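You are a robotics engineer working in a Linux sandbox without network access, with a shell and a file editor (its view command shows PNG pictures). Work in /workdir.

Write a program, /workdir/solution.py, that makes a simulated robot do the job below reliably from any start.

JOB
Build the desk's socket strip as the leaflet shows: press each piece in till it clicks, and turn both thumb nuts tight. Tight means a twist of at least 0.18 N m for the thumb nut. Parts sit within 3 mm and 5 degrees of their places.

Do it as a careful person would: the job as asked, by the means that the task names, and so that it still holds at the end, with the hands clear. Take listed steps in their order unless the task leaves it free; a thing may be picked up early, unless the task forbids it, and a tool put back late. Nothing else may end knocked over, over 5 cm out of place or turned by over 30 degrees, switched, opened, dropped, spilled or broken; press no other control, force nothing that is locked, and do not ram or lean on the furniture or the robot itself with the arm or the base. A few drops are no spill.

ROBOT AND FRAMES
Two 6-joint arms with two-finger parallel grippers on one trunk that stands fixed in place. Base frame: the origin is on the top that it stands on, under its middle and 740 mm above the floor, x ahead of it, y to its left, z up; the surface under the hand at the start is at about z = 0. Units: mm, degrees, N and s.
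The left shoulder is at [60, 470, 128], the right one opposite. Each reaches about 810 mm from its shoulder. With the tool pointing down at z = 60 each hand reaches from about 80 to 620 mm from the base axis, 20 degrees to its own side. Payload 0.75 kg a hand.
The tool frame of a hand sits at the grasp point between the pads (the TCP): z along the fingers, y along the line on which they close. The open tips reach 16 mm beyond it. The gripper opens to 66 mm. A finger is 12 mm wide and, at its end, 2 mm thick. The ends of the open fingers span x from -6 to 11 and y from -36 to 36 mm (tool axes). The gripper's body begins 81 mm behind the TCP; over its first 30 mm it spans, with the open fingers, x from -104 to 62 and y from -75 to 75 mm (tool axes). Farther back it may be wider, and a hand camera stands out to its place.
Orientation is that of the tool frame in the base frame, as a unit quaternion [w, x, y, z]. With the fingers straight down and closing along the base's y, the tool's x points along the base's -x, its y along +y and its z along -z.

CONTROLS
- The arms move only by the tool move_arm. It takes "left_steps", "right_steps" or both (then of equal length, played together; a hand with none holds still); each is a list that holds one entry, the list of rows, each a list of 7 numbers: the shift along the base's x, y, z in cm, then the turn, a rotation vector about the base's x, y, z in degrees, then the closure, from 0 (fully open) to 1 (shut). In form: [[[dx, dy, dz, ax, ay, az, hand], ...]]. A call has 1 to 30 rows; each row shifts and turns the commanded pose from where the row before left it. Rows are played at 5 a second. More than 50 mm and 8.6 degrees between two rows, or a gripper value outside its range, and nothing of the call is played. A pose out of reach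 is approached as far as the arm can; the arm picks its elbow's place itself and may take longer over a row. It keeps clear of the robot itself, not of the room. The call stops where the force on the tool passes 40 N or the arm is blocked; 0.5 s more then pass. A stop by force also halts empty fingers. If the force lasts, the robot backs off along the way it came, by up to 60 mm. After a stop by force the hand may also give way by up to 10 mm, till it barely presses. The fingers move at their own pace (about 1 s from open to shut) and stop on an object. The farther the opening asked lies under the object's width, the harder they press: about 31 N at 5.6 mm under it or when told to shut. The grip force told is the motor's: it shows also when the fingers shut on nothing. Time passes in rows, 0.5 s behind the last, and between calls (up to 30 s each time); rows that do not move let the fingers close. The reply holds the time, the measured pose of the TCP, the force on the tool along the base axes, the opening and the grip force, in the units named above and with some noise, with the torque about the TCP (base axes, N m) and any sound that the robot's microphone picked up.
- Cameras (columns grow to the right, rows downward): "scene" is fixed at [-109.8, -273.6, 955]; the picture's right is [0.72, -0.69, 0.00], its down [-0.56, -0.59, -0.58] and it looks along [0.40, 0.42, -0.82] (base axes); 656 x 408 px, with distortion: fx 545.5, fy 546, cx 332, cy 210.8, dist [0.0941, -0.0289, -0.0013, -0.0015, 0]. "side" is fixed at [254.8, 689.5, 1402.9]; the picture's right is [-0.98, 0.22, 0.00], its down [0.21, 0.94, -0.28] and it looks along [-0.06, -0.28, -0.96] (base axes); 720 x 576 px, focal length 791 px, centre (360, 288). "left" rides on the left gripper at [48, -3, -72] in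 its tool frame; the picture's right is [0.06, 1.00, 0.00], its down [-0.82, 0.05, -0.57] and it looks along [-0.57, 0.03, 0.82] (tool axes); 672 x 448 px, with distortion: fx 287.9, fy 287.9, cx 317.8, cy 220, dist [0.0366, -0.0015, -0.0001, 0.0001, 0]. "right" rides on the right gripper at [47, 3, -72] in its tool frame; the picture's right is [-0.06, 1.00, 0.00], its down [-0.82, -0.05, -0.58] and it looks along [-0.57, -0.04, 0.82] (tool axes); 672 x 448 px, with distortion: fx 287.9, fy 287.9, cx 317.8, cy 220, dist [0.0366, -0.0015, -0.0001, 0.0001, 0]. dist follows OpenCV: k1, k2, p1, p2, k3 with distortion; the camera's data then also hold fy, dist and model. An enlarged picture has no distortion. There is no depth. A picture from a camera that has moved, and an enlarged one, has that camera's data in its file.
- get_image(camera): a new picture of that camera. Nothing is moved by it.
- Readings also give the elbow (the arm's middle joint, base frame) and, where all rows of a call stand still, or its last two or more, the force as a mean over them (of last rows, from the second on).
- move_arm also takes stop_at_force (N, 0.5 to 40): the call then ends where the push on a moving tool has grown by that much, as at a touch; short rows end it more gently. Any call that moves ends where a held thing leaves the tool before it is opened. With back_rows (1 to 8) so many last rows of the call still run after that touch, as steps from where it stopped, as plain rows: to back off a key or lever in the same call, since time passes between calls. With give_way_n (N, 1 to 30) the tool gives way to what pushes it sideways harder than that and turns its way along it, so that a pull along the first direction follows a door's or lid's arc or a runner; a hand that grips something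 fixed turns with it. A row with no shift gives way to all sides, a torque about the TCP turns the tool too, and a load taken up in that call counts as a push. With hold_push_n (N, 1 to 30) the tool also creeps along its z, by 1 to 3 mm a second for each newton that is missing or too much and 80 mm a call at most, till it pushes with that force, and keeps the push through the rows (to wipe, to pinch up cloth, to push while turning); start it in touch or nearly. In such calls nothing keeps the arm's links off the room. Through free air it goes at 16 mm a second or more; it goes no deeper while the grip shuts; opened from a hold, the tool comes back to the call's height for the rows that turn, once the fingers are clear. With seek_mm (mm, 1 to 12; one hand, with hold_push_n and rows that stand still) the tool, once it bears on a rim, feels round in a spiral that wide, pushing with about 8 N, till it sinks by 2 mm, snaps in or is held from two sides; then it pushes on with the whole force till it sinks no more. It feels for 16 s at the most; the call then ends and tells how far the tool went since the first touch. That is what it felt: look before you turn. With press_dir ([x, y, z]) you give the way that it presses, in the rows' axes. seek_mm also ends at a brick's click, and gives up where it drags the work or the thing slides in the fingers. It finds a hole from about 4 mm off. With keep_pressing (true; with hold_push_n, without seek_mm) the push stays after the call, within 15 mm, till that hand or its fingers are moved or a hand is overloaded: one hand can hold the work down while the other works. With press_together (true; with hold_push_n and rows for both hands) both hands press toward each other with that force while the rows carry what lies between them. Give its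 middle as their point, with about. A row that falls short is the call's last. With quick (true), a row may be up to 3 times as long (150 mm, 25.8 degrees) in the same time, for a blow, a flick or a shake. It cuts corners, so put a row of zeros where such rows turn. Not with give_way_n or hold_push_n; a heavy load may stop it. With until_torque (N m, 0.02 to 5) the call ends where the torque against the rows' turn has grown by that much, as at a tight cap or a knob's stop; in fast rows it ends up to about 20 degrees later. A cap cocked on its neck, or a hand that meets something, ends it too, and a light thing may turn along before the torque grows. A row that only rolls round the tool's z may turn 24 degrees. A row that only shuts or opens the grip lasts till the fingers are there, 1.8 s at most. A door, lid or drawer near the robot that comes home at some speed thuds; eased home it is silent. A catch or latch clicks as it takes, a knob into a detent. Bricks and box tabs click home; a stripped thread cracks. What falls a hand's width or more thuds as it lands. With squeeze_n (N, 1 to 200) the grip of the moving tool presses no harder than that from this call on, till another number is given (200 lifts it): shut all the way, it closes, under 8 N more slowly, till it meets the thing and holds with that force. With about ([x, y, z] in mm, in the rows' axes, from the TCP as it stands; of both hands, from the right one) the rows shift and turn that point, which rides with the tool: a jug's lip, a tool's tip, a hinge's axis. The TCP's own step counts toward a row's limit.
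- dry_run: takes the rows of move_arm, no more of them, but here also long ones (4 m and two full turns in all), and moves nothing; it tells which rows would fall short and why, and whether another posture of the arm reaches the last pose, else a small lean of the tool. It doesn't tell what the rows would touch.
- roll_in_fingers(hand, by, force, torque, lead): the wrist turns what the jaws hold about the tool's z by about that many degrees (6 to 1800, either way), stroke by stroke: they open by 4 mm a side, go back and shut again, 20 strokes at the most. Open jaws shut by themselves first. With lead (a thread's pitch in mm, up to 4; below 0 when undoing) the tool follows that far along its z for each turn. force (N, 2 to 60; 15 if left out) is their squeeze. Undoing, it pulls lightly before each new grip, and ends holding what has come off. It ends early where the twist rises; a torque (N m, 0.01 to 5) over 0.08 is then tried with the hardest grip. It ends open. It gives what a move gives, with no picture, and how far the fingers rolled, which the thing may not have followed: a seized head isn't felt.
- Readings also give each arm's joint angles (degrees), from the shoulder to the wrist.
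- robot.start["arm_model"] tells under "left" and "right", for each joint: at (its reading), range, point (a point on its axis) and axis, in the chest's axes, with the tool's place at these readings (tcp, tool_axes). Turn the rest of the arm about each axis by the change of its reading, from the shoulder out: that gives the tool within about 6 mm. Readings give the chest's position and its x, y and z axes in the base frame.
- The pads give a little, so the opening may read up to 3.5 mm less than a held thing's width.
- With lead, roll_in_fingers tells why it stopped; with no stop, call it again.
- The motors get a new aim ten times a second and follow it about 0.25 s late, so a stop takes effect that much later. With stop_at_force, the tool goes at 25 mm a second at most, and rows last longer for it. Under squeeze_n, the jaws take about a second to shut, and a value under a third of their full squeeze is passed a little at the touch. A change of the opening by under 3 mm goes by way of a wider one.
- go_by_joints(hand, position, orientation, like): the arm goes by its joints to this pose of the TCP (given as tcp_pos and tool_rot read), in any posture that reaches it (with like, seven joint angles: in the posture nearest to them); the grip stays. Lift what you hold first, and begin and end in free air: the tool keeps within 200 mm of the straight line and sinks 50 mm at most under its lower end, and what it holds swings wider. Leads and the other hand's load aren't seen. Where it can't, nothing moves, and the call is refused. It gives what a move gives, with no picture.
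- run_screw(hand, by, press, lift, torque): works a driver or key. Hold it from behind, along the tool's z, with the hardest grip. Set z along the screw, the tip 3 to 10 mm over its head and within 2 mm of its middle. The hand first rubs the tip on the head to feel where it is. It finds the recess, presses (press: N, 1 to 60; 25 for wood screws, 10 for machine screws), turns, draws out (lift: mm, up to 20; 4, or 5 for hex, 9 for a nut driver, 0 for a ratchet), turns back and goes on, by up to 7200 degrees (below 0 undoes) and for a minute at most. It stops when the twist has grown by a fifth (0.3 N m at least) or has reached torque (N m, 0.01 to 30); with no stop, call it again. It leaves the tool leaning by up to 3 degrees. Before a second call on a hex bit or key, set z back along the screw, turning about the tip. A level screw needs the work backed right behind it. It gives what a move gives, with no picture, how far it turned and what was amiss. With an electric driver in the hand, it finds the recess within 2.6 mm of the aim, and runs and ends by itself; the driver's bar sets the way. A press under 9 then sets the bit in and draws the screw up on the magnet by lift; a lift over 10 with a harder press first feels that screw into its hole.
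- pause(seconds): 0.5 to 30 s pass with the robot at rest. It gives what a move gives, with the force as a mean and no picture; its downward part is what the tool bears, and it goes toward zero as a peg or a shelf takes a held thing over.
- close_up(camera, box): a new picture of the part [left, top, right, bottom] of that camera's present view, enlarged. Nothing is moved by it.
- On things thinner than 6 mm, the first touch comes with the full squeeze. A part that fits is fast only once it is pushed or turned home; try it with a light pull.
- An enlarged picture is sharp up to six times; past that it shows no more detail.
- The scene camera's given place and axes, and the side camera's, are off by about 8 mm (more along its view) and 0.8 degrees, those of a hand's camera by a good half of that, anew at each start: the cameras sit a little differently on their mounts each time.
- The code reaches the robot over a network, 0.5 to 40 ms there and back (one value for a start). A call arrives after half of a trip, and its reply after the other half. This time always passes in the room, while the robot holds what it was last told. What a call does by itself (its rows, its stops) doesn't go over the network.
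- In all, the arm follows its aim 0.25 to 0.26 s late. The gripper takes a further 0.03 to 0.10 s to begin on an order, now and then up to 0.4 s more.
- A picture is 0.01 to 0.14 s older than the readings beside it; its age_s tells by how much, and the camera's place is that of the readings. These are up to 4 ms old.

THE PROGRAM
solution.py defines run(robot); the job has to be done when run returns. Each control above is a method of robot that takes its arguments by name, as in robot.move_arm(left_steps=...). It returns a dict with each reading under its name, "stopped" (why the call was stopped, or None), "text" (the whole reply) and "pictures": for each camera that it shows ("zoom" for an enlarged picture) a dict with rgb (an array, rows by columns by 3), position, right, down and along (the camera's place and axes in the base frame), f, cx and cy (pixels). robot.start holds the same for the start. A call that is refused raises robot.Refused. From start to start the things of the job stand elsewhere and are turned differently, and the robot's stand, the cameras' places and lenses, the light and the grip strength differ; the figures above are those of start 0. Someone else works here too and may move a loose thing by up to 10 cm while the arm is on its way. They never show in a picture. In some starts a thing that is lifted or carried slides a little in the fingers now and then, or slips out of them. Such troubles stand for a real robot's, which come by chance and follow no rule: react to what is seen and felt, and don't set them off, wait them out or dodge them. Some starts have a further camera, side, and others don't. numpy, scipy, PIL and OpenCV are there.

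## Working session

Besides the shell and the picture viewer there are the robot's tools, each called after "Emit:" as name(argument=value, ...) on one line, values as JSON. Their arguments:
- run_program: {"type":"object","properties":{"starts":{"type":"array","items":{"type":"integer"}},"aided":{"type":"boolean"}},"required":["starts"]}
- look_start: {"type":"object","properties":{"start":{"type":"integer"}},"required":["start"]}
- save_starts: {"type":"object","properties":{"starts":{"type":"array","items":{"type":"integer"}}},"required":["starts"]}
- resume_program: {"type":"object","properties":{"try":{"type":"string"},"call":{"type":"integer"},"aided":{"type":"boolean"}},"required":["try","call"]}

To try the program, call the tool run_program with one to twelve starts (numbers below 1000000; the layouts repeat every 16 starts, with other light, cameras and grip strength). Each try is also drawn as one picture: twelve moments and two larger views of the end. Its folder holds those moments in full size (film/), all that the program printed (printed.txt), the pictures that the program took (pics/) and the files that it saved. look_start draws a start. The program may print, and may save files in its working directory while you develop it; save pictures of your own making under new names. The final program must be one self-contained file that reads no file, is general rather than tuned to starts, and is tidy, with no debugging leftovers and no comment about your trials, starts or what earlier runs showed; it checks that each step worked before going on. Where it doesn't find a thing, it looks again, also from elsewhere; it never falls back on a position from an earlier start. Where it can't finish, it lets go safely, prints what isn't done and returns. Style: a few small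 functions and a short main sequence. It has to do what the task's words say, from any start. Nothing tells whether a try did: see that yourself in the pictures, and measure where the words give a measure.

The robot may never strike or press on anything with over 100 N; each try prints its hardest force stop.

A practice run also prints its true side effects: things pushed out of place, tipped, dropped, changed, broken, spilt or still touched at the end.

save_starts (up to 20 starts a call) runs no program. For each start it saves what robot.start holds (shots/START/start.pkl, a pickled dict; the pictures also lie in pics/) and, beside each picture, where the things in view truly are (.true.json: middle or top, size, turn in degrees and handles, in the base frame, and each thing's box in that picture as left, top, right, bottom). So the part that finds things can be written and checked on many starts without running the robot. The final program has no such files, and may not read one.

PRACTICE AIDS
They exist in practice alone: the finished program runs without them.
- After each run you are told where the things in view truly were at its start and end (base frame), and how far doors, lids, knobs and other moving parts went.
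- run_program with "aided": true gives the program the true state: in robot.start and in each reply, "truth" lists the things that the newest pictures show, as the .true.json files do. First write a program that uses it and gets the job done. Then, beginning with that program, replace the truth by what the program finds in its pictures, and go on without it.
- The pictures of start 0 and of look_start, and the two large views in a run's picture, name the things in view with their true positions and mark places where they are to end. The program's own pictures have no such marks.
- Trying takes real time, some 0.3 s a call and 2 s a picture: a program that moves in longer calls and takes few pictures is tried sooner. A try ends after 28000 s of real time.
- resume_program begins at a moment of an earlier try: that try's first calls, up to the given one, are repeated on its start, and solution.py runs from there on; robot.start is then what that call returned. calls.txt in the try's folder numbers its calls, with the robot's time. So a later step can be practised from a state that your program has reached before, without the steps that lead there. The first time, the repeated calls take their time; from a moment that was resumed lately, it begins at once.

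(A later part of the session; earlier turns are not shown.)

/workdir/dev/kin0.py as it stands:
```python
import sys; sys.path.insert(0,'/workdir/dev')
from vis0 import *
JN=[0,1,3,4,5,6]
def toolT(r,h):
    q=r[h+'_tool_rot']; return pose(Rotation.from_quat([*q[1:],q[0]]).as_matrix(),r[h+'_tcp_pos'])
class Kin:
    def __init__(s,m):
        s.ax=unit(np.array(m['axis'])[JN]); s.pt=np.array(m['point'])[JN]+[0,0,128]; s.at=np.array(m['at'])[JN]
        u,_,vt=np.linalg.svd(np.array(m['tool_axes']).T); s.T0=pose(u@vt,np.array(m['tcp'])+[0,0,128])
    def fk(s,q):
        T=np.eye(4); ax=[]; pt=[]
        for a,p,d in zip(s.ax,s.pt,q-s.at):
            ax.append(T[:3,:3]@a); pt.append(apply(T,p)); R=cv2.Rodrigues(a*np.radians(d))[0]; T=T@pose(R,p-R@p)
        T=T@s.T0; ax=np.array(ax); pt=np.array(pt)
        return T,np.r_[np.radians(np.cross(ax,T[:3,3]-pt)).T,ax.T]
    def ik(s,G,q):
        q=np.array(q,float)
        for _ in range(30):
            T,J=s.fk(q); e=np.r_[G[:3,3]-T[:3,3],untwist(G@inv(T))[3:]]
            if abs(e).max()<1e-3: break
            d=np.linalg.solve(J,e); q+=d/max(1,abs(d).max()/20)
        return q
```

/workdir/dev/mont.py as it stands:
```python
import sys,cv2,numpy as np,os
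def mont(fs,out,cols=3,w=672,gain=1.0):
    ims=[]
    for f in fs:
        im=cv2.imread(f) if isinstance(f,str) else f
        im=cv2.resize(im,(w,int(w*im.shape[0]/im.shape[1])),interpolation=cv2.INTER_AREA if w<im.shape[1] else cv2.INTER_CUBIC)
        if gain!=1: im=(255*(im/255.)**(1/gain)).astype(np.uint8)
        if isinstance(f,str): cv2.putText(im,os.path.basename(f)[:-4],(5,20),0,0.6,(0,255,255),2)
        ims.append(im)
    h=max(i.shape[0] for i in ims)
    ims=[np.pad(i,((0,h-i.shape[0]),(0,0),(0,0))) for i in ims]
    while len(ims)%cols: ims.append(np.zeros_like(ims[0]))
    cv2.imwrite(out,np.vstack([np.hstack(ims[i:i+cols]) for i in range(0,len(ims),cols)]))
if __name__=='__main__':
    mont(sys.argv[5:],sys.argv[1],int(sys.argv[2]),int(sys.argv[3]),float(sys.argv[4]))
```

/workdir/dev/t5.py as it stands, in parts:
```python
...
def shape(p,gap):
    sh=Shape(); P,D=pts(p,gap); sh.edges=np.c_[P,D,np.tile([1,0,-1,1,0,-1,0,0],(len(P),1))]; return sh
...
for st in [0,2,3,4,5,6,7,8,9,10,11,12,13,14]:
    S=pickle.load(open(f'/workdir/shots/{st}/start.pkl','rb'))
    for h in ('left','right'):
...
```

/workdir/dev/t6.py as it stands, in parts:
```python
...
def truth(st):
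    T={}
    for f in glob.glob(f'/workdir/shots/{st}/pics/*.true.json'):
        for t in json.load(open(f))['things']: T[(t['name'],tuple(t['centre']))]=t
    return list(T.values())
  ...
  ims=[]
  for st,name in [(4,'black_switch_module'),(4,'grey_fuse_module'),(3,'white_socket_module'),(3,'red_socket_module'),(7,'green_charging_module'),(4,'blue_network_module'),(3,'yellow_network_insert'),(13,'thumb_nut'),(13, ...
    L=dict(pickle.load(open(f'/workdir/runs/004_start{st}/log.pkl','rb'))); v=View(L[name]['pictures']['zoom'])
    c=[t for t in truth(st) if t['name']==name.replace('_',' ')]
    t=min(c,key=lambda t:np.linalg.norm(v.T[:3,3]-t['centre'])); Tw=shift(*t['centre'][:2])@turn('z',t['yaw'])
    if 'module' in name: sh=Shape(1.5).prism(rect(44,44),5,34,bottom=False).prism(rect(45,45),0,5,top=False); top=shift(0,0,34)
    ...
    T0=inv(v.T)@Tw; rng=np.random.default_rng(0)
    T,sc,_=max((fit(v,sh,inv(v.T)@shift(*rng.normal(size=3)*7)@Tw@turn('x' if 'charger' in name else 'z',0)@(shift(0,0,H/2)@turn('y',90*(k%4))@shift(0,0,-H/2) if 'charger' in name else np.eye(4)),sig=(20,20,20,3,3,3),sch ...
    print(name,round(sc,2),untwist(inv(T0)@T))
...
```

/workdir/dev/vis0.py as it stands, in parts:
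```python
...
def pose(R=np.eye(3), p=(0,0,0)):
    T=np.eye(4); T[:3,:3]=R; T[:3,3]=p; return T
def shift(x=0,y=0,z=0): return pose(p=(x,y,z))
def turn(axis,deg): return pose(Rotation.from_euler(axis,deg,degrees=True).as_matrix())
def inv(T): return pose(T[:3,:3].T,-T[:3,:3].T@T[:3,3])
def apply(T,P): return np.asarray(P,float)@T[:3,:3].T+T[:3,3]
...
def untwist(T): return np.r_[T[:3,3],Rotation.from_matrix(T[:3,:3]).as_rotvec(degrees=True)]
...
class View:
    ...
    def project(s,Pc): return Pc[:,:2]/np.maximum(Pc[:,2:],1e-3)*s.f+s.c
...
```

View /workdir/v/a.png

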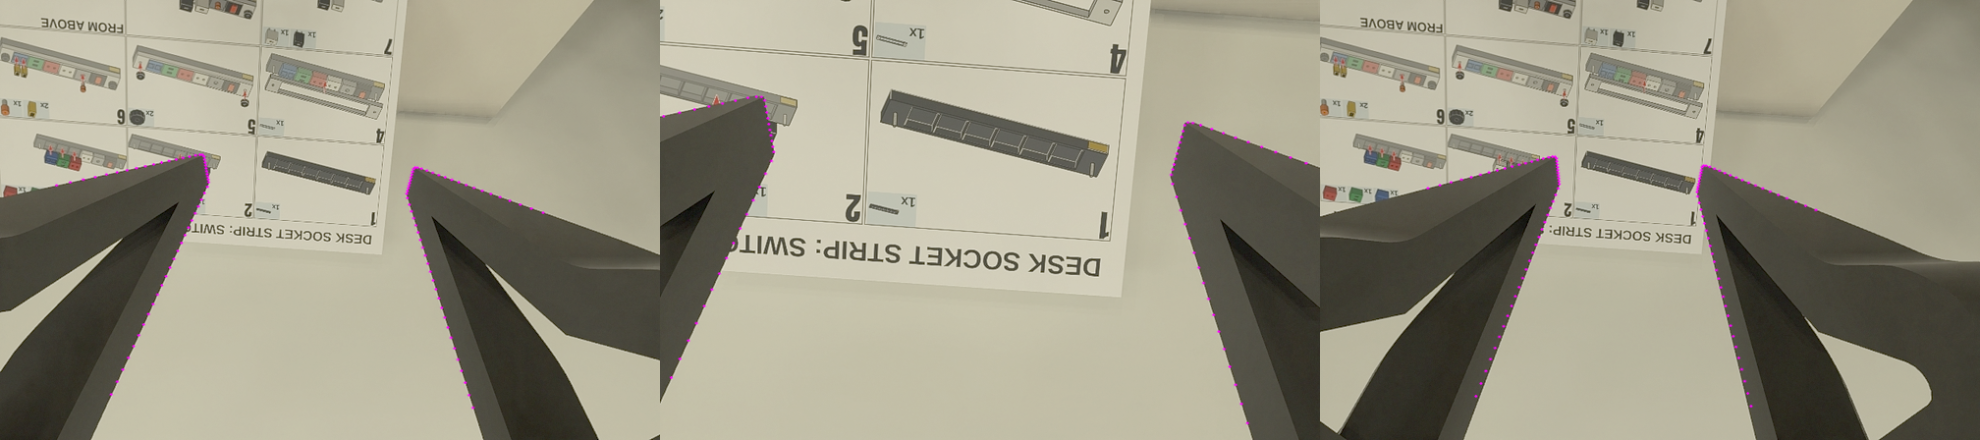

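```bash
cd /workdir; sed -i "s|t=min(c,key=lambda t:np.linalg.norm(v.T\[:3,3\]-t\['centre'\]))|t=min(c,key=lambda t:np.linalg.norm(apply(v.T,[0,0,125])-t['centre']))|; s/for k in range(40))/for k in range(24))/" dev/t6.py; sed -i "s/(13,'thumb_nut')/(4,'thumb_nut')/; s/(13,'orange_fuse_carrier')/(4,'orange_fuse_carrier')/" dev/t6.py; rm v/a.png; python3 dev/t6.py | cut -c1-100
```

```text
black_switch_module 0.64 [-1.02 -0.87  3.92  1.85  0.19 -1.81]
grey_fuse_module 0.63 [-3.95  2.24  4.42 -0.55 -2.38 -1.37]
white_socket_module 0.44 [4.1  1.42 8.5  2.34 0.43 0.08]
red_socket_module 0.79 [-4.84  1.72  8.07 -0.65  1.15  1.83]
green_charging_module 0.53 [ 6.32  2.26 -4.57  3.65 -1.83  4.8 ]
blue_network_module 0.55 [ 2.13  0.91  2.8   0.44  3.22 -0.46]
yellow_network_insert 0.9 [ 1.78 11.37  0.41  1.29 -1.07  0.72]
thumb_nut 0.61 [-3.49 -4.86 -0.31  0.65 -2.94  1.33]
orange_fuse_carrier 0.59 [ 10.65  -9.49 -17.74   0.91   0.7    2.07]
{'name': 'white charger', 'centre': [112.0, -85.0, 12.0], 'size': [37.0, 24.0, 56.0], 'yaw': -140.0,
white_charger 0.69 [-40.8    4.72  28.     0.22  92.91   1.13]
{'name': 'black charger', 'centre': [308.0, -230.0, 12.0], 'size': [37.0, 24.0, 66.0], 'yaw': -119.0
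black_charger 0.7 [-5.28  5.56  3.07  2.41  0.08  0.79]
```

View /workdir/v/a.png

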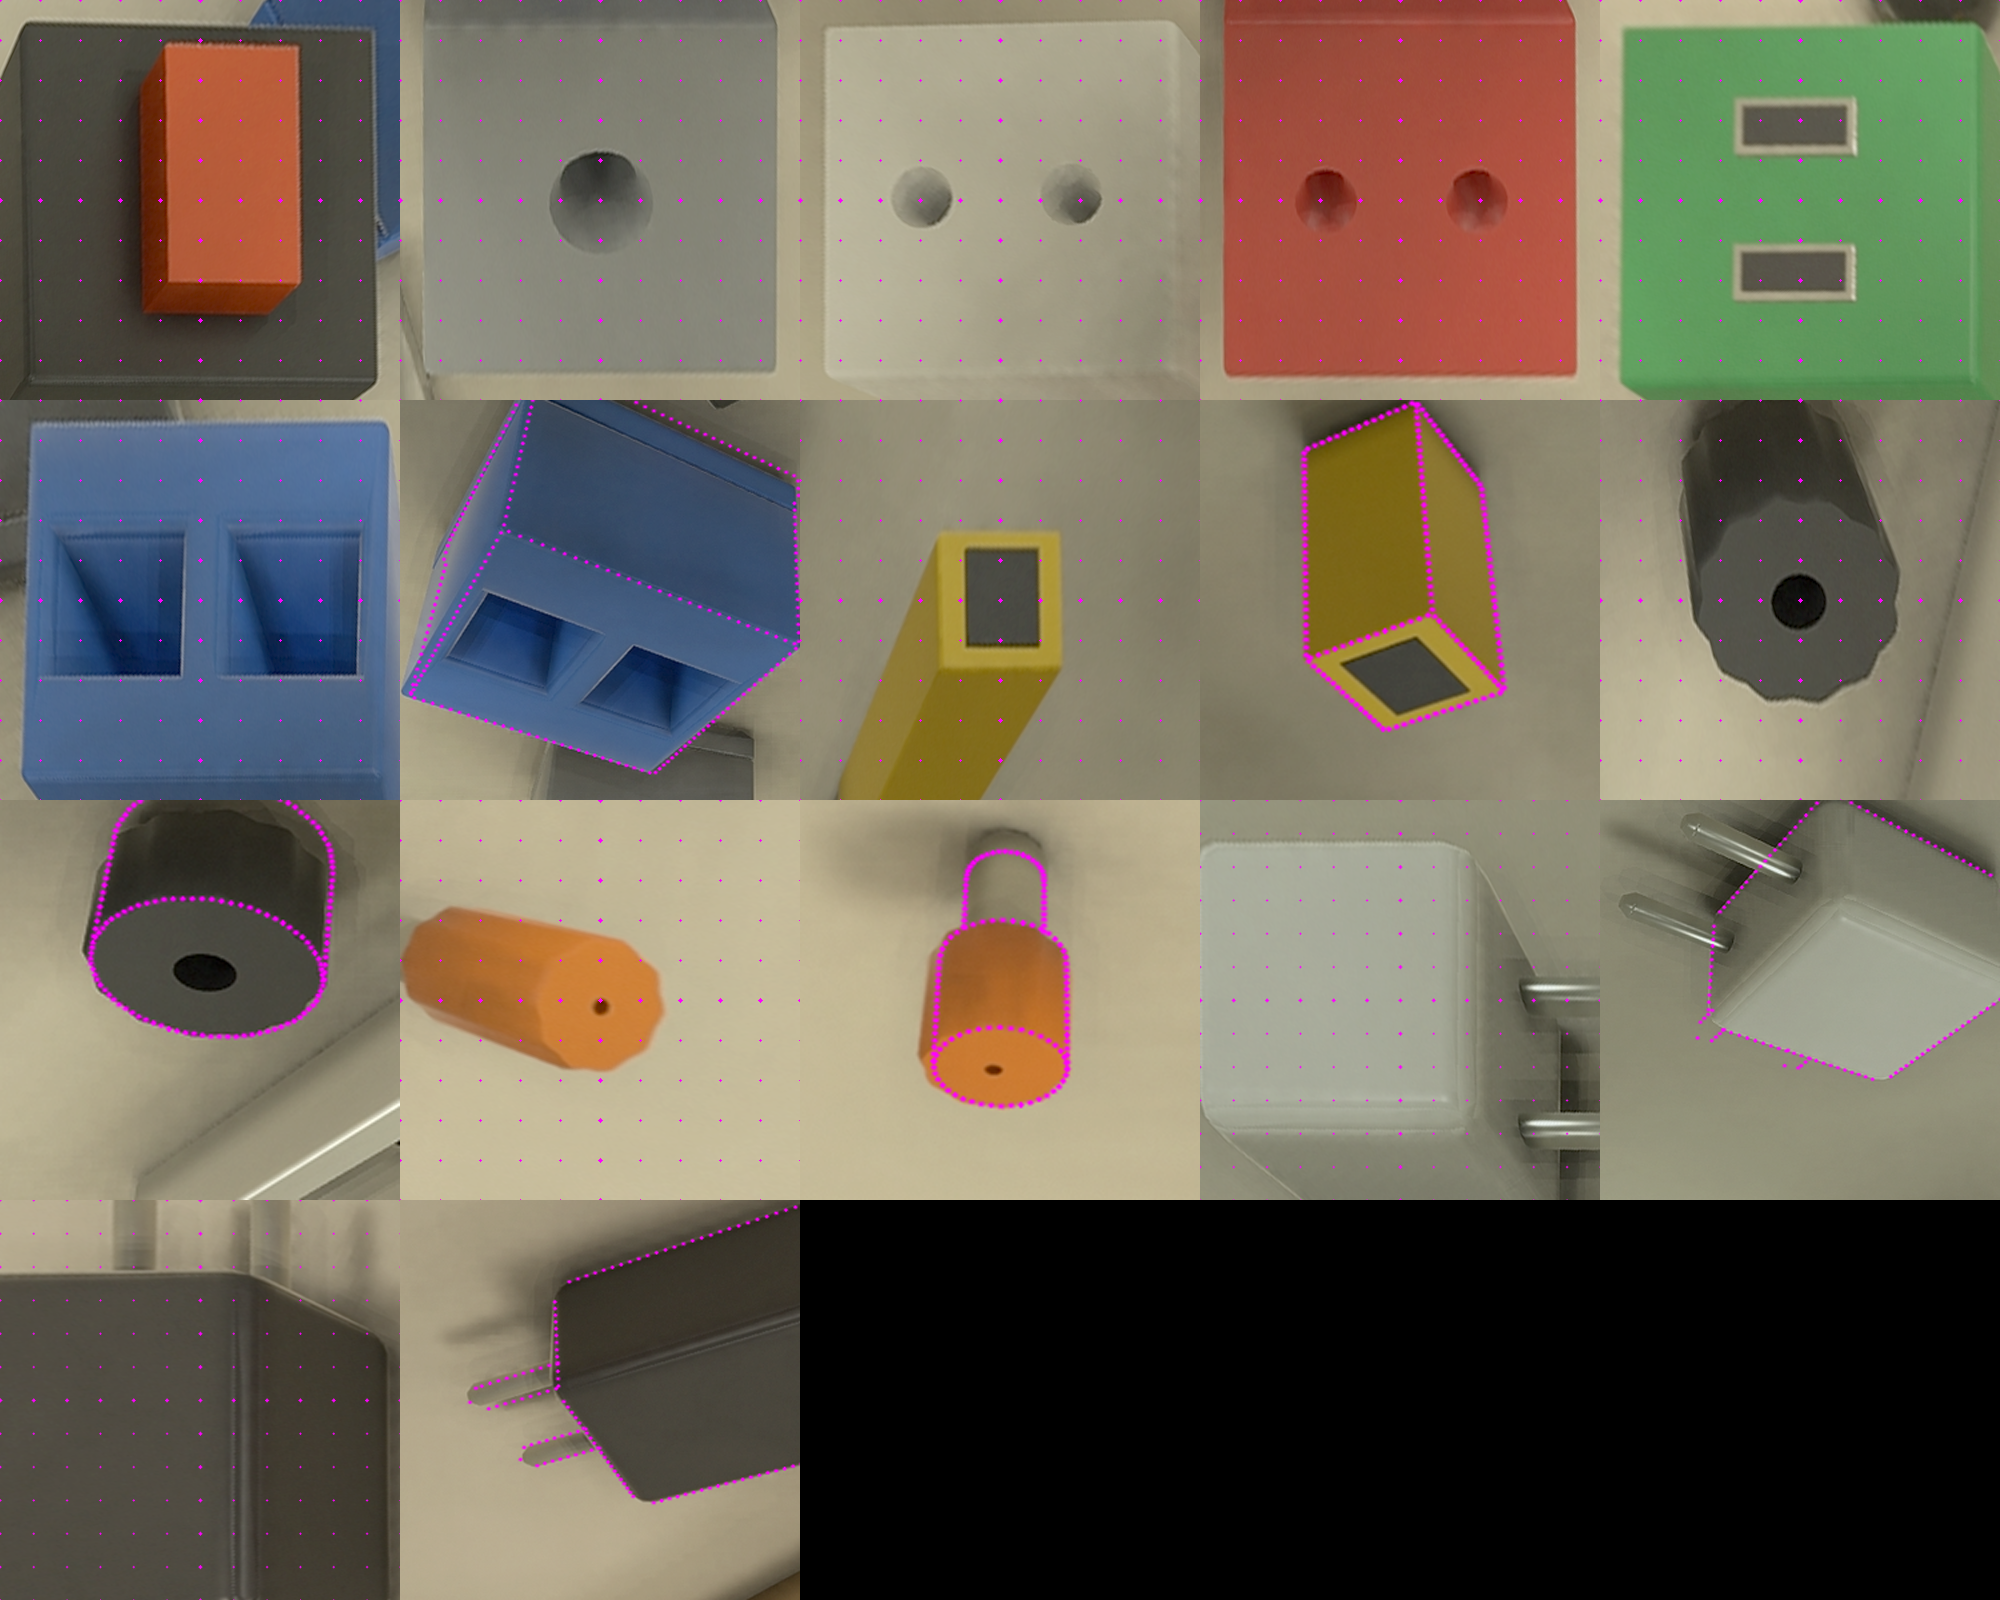

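```bash
cd /workdir; cat > dev/t7.py <<'EOF'
import json,glob,cv2,numpy as np,collections
np.set_printoptions(suppress=True,linewidth=200,precision=2)
M=np.float32([[1/3,1/3,1/3],[1,-1,0],[.5,.5,-1]])
S=collections.defaultdict(list); TB=[]
for f in sorted(glob.glob('/workdir/shots/*/pics/*.true.json')):
    im=cv2.imread(f.replace('.true.json','.png'))[:,:,::-1]; F=np.log(im.astype(np.float32)+8)@M.T
    ths=[t for t in json.load(open(f))['things'] if 'box' in t]
    bg=[]
    for t in ths:
        l,tp,r,b=t['box']; R=F[max(0,tp-12):b+12,max(0,l-12):r+12]; bg+= [R[0],R[-1],R[:,0],R[:,-1]]
    if len(ths)<4: continue
    bg=np.vstack(bg); bg=bg[bg[:,0]>np.median(bg[:,0])-.1]; tb=np.median(bg,0); TB.append(tb)
    for t in ths:
        l,tp,r,b=t['box']; w,h=r-l,b-tp
        if min(w,h)<9 or l<2 or tp<2 or r>im.shape[1]-2 or b>im.shape[0]-2 or not .6<w/h<1.6: continue
        R=(F[tp+h//4:b-h//4,l+w//4:r-w//4]-tb).reshape(-1,3); S[t['name']].append(R[np.random.default_rng(0).integers(0,len(R),30)])
print('table',np.percentile(TB,[2,50,98],axis=0))
for n,v in S.items():
    v=np.vstack(v); print(f'{n:24s}',len(v)//30,*[np.percentile(v[:,i],[10,25,50,75,90]) for i in range(3)])
EOF
python3 dev/t7.py
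```

```text
table [[4.64 0.02 0.18]
 [4.86 0.09 0.27]
 [5.   0.13 0.34]]
grey fuse module         34 [-0.7  -0.47 -0.24 -0.17 -0.12] [-0.07 -0.06 -0.06 -0.05 -0.04] [-0.17 -0.16 -0.15 -0.14 -0.11]
white socket module      37 [-0.18  0.04  0.24  0.3   0.35] [-0.05 -0.04 -0.04 -0.03 -0.02] [-0.11 -0.11 -0.1  -0.08 -0.04]
blue network module      34 [-1.2  -0.92 -0.7  -0.46 -0.37] [-0.74 -0.53 -0.47 -0.42 -0.33] [-1.21 -0.99 -0.91 -0.86 -0.77]
thumb nut                54 [-1.47 -1.18 -1.06 -0.93 -0.84] [-0.06 -0.05 -0.04 -0.03 -0.  ] [-0.15 -0.14 -0.12 -0.09 -0.04]
white charger            31 [-0.3   0.08  0.27  0.31  0.34] [-0.04 -0.04 -0.04 -0.03 -0.01] [-0.11 -0.11 -0.1  -0.08 -0.04]
orange fuse carrier      16 [-0.86 -0.71 -0.49 -0.39 -0.34] [0.46 0.51 0.56 0.58 0.6 ] [0.64 0.79 0.92 1.04 1.11]
socket trough            15 [-1.44 -1.1  -0.72 -0.17  0.03] [-0.08 -0.06 -0.03 -0.01  0.  ] [-0.2  -0.18 -0.12 -0.01  0.  ]
face frame               16 [-1.18 -0.71 -0.33 -0.15 -0.04] [-0.05 -0.02 -0.    0.01  0.02] [-0.13 -0.06 -0.01  0.    0.02]
black switch module      37 [-1.47 -1.32 -1.13 -0.69 -0.54] [-0.03 -0.01  0.06  0.74  0.92] [-0.11 -0.07 -0.01  0.57  0.87]
red socket module        33 [-1.01 -0.79 -0.64 -0.55 -0.44] [0.78 0.88 0.96 1.   1.04] [0.34 0.42 0.49 0.53 0.59]
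green charging module    32 [-1.04 -0.81 -0.66 -0.54 -0.42] [-0.83 -0.79 -0.72 -0.55 -0.3 ] [-0.01  0.02  0.04  0.07  0.11]
yellow network insert    52 [-1.34 -0.82 -0.56 -0.27 -0.04] [0.08 0.11 0.16 0.18 0.2 ] [0.43 0.7  1.07 1.36 1.54]
black charger            32 [-1.39 -1.22 -1.1  -0.91 -0.55] [-0.06 -0.05 -0.03 -0.02  0.01] [-0.14 -0.12 -0.09 -0.05  0.01]
blue spray head          5 [-0.98 -0.82 -0.63 -0.49 -0.33] [-0.5  -0.45 -0.38 -0.23 -0.06] [-0.93 -0.88 -0.79 -0.65 -0.23]
blue label bottle        7 [-1.05 -0.79 -0.18  0.13  0.23] [-0.43 -0.2  -0.05 -0.04 -0.02] [-0.84 -0.48 -0.12 -0.09 -0.07]
red spray head           6 [-1.21 -1.01 -0.76 -0.63 -0.58] [0.38 0.65 0.91 0.99 1.05] [0.24 0.37 0.48 0.55 0.64]
```

```bash
cd /workdir; cat > dev/t8.py <<'EOF'
import sys; sys.path.insert(0,'/workdir/dev')
from kin0 import *; import pickle
from mont import mont
ims=[]
for st in [0,2,5,6,7,8,9,10,11,12,13,14]:
    S=pickle.load(open(f'/workdir/shots/{st}/start.pkl','rb')); v=View(S['pictures']['side'])
    Y,X=np.meshgrid(np.arange(700,-500,-2.),np.arange(850,-100,-2.))
    uv=v.project(apply(inv(v.T),np.c_[X.ravel(),Y.ravel(),0*X.ravel()])).reshape(*X.shape,2).astype(np.float32)
    im=cv2.remap(v.rgb,uv[...,0],uv[...,1],cv2.INTER_LINEAR); im=(255*(im[:,:,::-1]/255.)**(1/1.4)).astype(np.uint8).copy()
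    for y in (470,-470): cv2.circle(im,((700-y)//2,(850-60)//2),295,(255,0,255),1)
    for x in range(0,801,100): cv2.putText(im,str(x),(0,(850-x)//2+4),0,.4,(0,0,255))
    cv2.putText(im,str(st),(40,25),0,.8,(0,255,255),2); ims.append(im)
mont(ims,'/workdir/v/a.png',4,500)
EOF
rm v/a.png; python3 dev/t8.py
```

```text
(no output)
```

View /workdir/v/a.png

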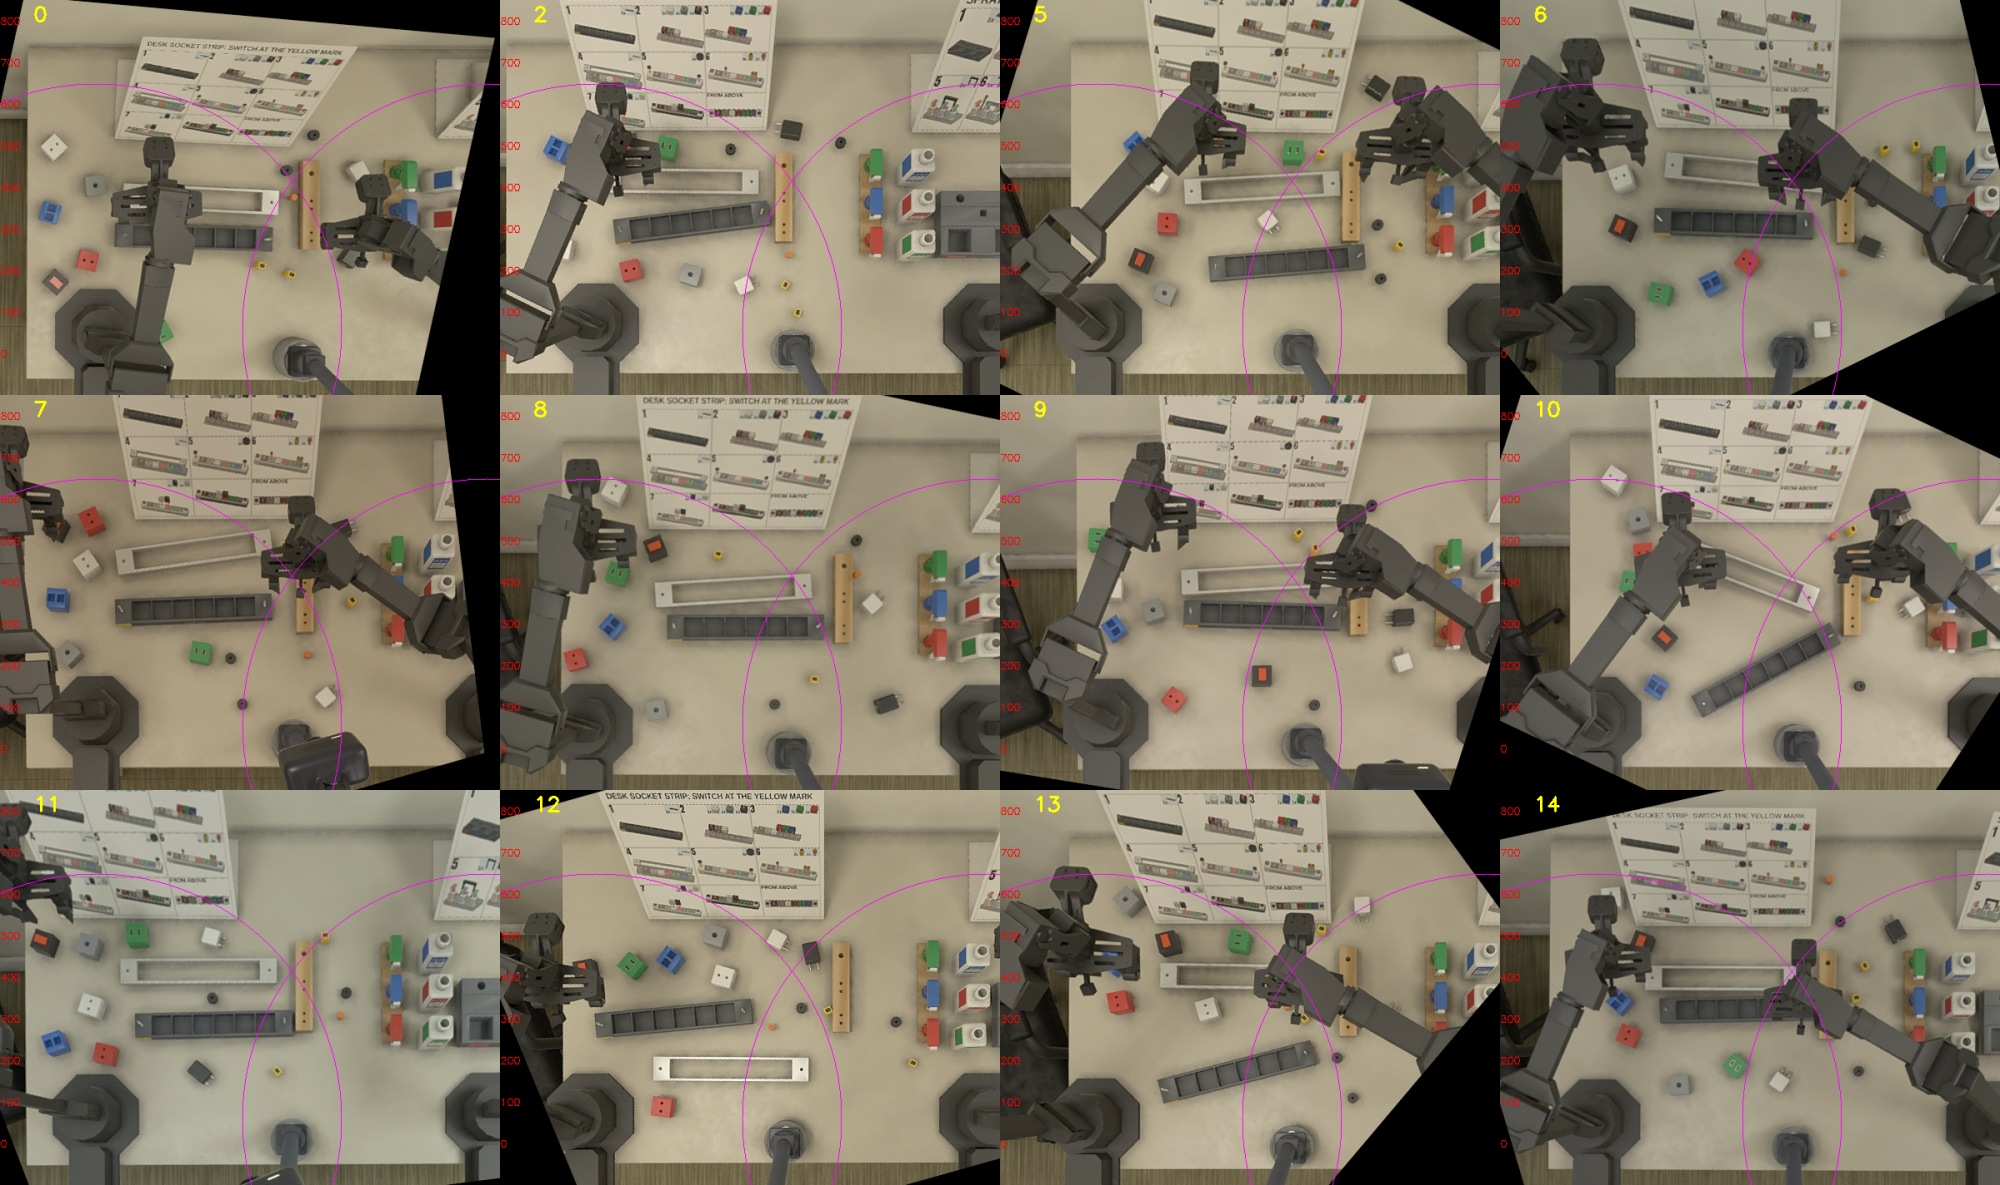

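```bash
cd /workdir; cat > solution.py <<'EOF'
import sys,pickle; sys.path.insert(0,'/workdir/dev')
from kin0 import *
DOWN=pose(np.diag([-1.,1,-1]))
def run(robot):
    r=robot.start; cmd={h:toolT(r,h) for h in ('left','right')}; log=[]
    def go(h,G,g=0):
        d=G[:3,3]-cmd[h][:3,3]; w=untwist(G@inv(cmd[h]))[3:]
        n=int(max(1,np.ceil(np.linalg.norm(d)/40),np.ceil(np.linalg.norm(w)/8.4)))
        r=robot.move_arm(**{h+'_steps':[[list(d/10/n)+list(w/n)+[g]]*n+[[0]*6+[g]]*2]}); cmd[h]=G; return r
    def pic(name,h,r,box=[0,0,672,448]):
        z=robot.close_up(camera=h,box=box)['pictures']['zoom']; log.append((name,h,{a:b for a,b in r.items() if a!='text'},z)); cv2.imwrite(name+'.png',z['rgb'][:,:,::-1])
    go('right',shift(300,-300,300)@DOWN); go('left',shift(300,300,300)@DOWN)
    go('right',shift(300,-150,260)@turn('z',90)@turn('y',-80)@DOWN)
    for a in (0,-90):
        r=go('left',shift(300,200,130)@turn('z',a)@DOWN); pic(f'ext{a}','right',r,[130,0,530,266])
    go('left',shift(300,560,250)@DOWN)
    go('right',shift(300,-250,260)@DOWN)
    r=go('right',shift(30,-230,170)@turn('z',90)@turn('y',-65)@DOWN); pic('pole','right',r)
    go('right',shift(300,-250,260)@DOWN)
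    r=go('right',shift(560,-230,200)@turn('z',80)@turn('y',-45)@DOWN); pic('leaf','right',r)
    go('right',shift(300,-250,260)@DOWN)
    r=go('right',shift(380,-90,200)@turn('z',0)@turn('y',25)@DOWN); pic('block','right',r)
    r=go('right',shift(380,-110,120)@turn('z',90)@turn('y',10)@DOWN); pic('block2','right',r)
    pickle.dump(log,open('log.pkl','wb'))
EOF
```

```text
(no output)
```

Emit:
run_program(starts=[4])

```text
start 4: the program ran to its end; ended at 37 s after 19 calls; force stops 0; side effects: none; picture: runs/008_start4/film.png
truly, at the start (base frame, mm): socket trough middle [230.0, 170.0, 26.0], turned -90.0 degrees; face frame middle [355.0, 170.0, 8.0], turned -90.0 degrees; black switch module middle [276.0, 452.0, 19.0], turned -57.0 degrees; grey fuse module middle [440.0, 427.0, 17.0], turned 73.0 degrees; white socket module middle [418.0, 507.0, 17.0], turned 155.0 degrees; red socket module middle [434.0, 179.0, 17.0], turned 45.0 degrees; green charging module middle [153.0, 345.0, 17.0], turned -112.0 degrees; blue network module middle [355.0, 428.0, 17.0], turned -121.0 degrees; thumb nut middle [294.0, 60.0, 8.0], turned 11.0 degrees; yellow network insert middle [233.0, -46.0, 15.0], turned -35.0 degrees; thumb nut middle [362.0, -146.0, 8.0], turned 41.0 degrees; yellow network insert middle [147.0, 155.0, 15.0], turned -121.0 degrees; white charger middle [437.0, 3.0, 12.0], turned -34.0 degrees; black charger middle [93.0, -50.0, 12.0], turned -12.0 degrees; orange fuse carrier middle [476.0, -164.0, 15.0], turned 43.0 degrees; blue label bottle middle [370.0, -378.0, 67.0], turned -90.0 degrees
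truly, at the end (base frame, mm): socket trough middle [230.0, 170.0, 26.0], turned -90.0 degrees; face frame middle [355.0, 170.0, 8.0], turned -90.0 degrees; black switch module middle [276.0, 452.0, 19.0], turned -57.0 degrees; grey fuse module middle [440.0, 427.0, 17.0], turned 73.0 degrees; white socket module middle [418.0, 507.0, 17.0], turned 155.0 degrees; red socket module middle [434.0, 179.0, 17.0], turned 45.0 degrees; green charging module middle [153.0, 345.0, 17.0], turned -112.0 degrees; blue network module middle [355.0, 428.0, 17.0], turned -121.0 degrees; thumb nut middle [294.0, 60.0, 8.0], turned 11.0 degrees; yellow network insert middle [233.0, -46.0, 15.0], turned -35.0 degrees; thumb nut middle [362.0, -146.0, 8.0], turned 41.0 degrees; yellow network insert middle [147.0, 155.0, 15.0], turned -121.0 degrees; white charger middle [437.0, 3.0, 12.0], turned -34.0 degrees; black charger middle [93.0, -50.0, 12.0], turned -12.0 degrees; orange fuse carrier middle [476.0, -164.0, 15.0], turned 43.0 degrees; green spray head middle [381.0, -290.0, 37.0], turned -90.0 degrees
```

```bash
cd /workdir; cat > dev/t9.py <<'EOF'
import sys; sys.path.insert(0,'/workdir/dev')
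from kin0 import *; import pickle
from mont import mont
L={l[0]:l for l in pickle.load(open('/workdir/runs/008_start4/log.pkl','rb'))}
def cut(v,T,u0,u1,w0,w1,k,flip=1):
    X,Y=np.meshgrid(np.arange(u0,u1,1/k),np.arange(w1,w0,-1/k))
    uv=v.project(apply(T,np.c_[X.ravel(),0*X.ravel(),Y.ravel()])).reshape(*X.shape,2).astype(np.float32)
    im=cv2.remap(v.rgb,uv[...,0],uv[...,1],cv2.INTER_CUBIC); im=(255*(im[:,:,::-1]/255.)**(1/1.8)).astype(np.uint8).copy()
    for x in range(u0,u1,50):
        cv2.putText(im,str(x),(int((x-u0)*k),12),0,.45,(0,0,255))
        for y in range(w0,w1,50): cv2.circle(im,(int((x-u0)*k),int((w1-y)*k)),2,(255,0,255),-1); cv2.putText(im,str(y),(0,int((w1-y)*k)),0,.45,(0,0,255))
    return im
ims=[]
for n,a in (('ext0',0),('ext-90',90)):
    _,h,r,z=L[n]; v=View(z); ims.append(cut(v,inv(v.T)@toolT(r,'left')@turn('x',180)@turn('z',a),-150,150,-50,300,1.7))
v=View(L['pole'][3]); ims.append(cut(v,inv(v.T),-200,150,-50,350,1.5))
v=View(L['leaf'][3]); ims.append(cut(v,inv(v.T)@shift(0,-38,0),450,800,-50,350,1.5))
ims+=[f'/workdir/runs/008_start4/{n}.png' for n in ('leaf','block','block2')]
mont(ims,'/workdir/v/a.png',4,510)
EOF
rm v/a.png; python3 dev/t9.py
```

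```text
(no output)
```

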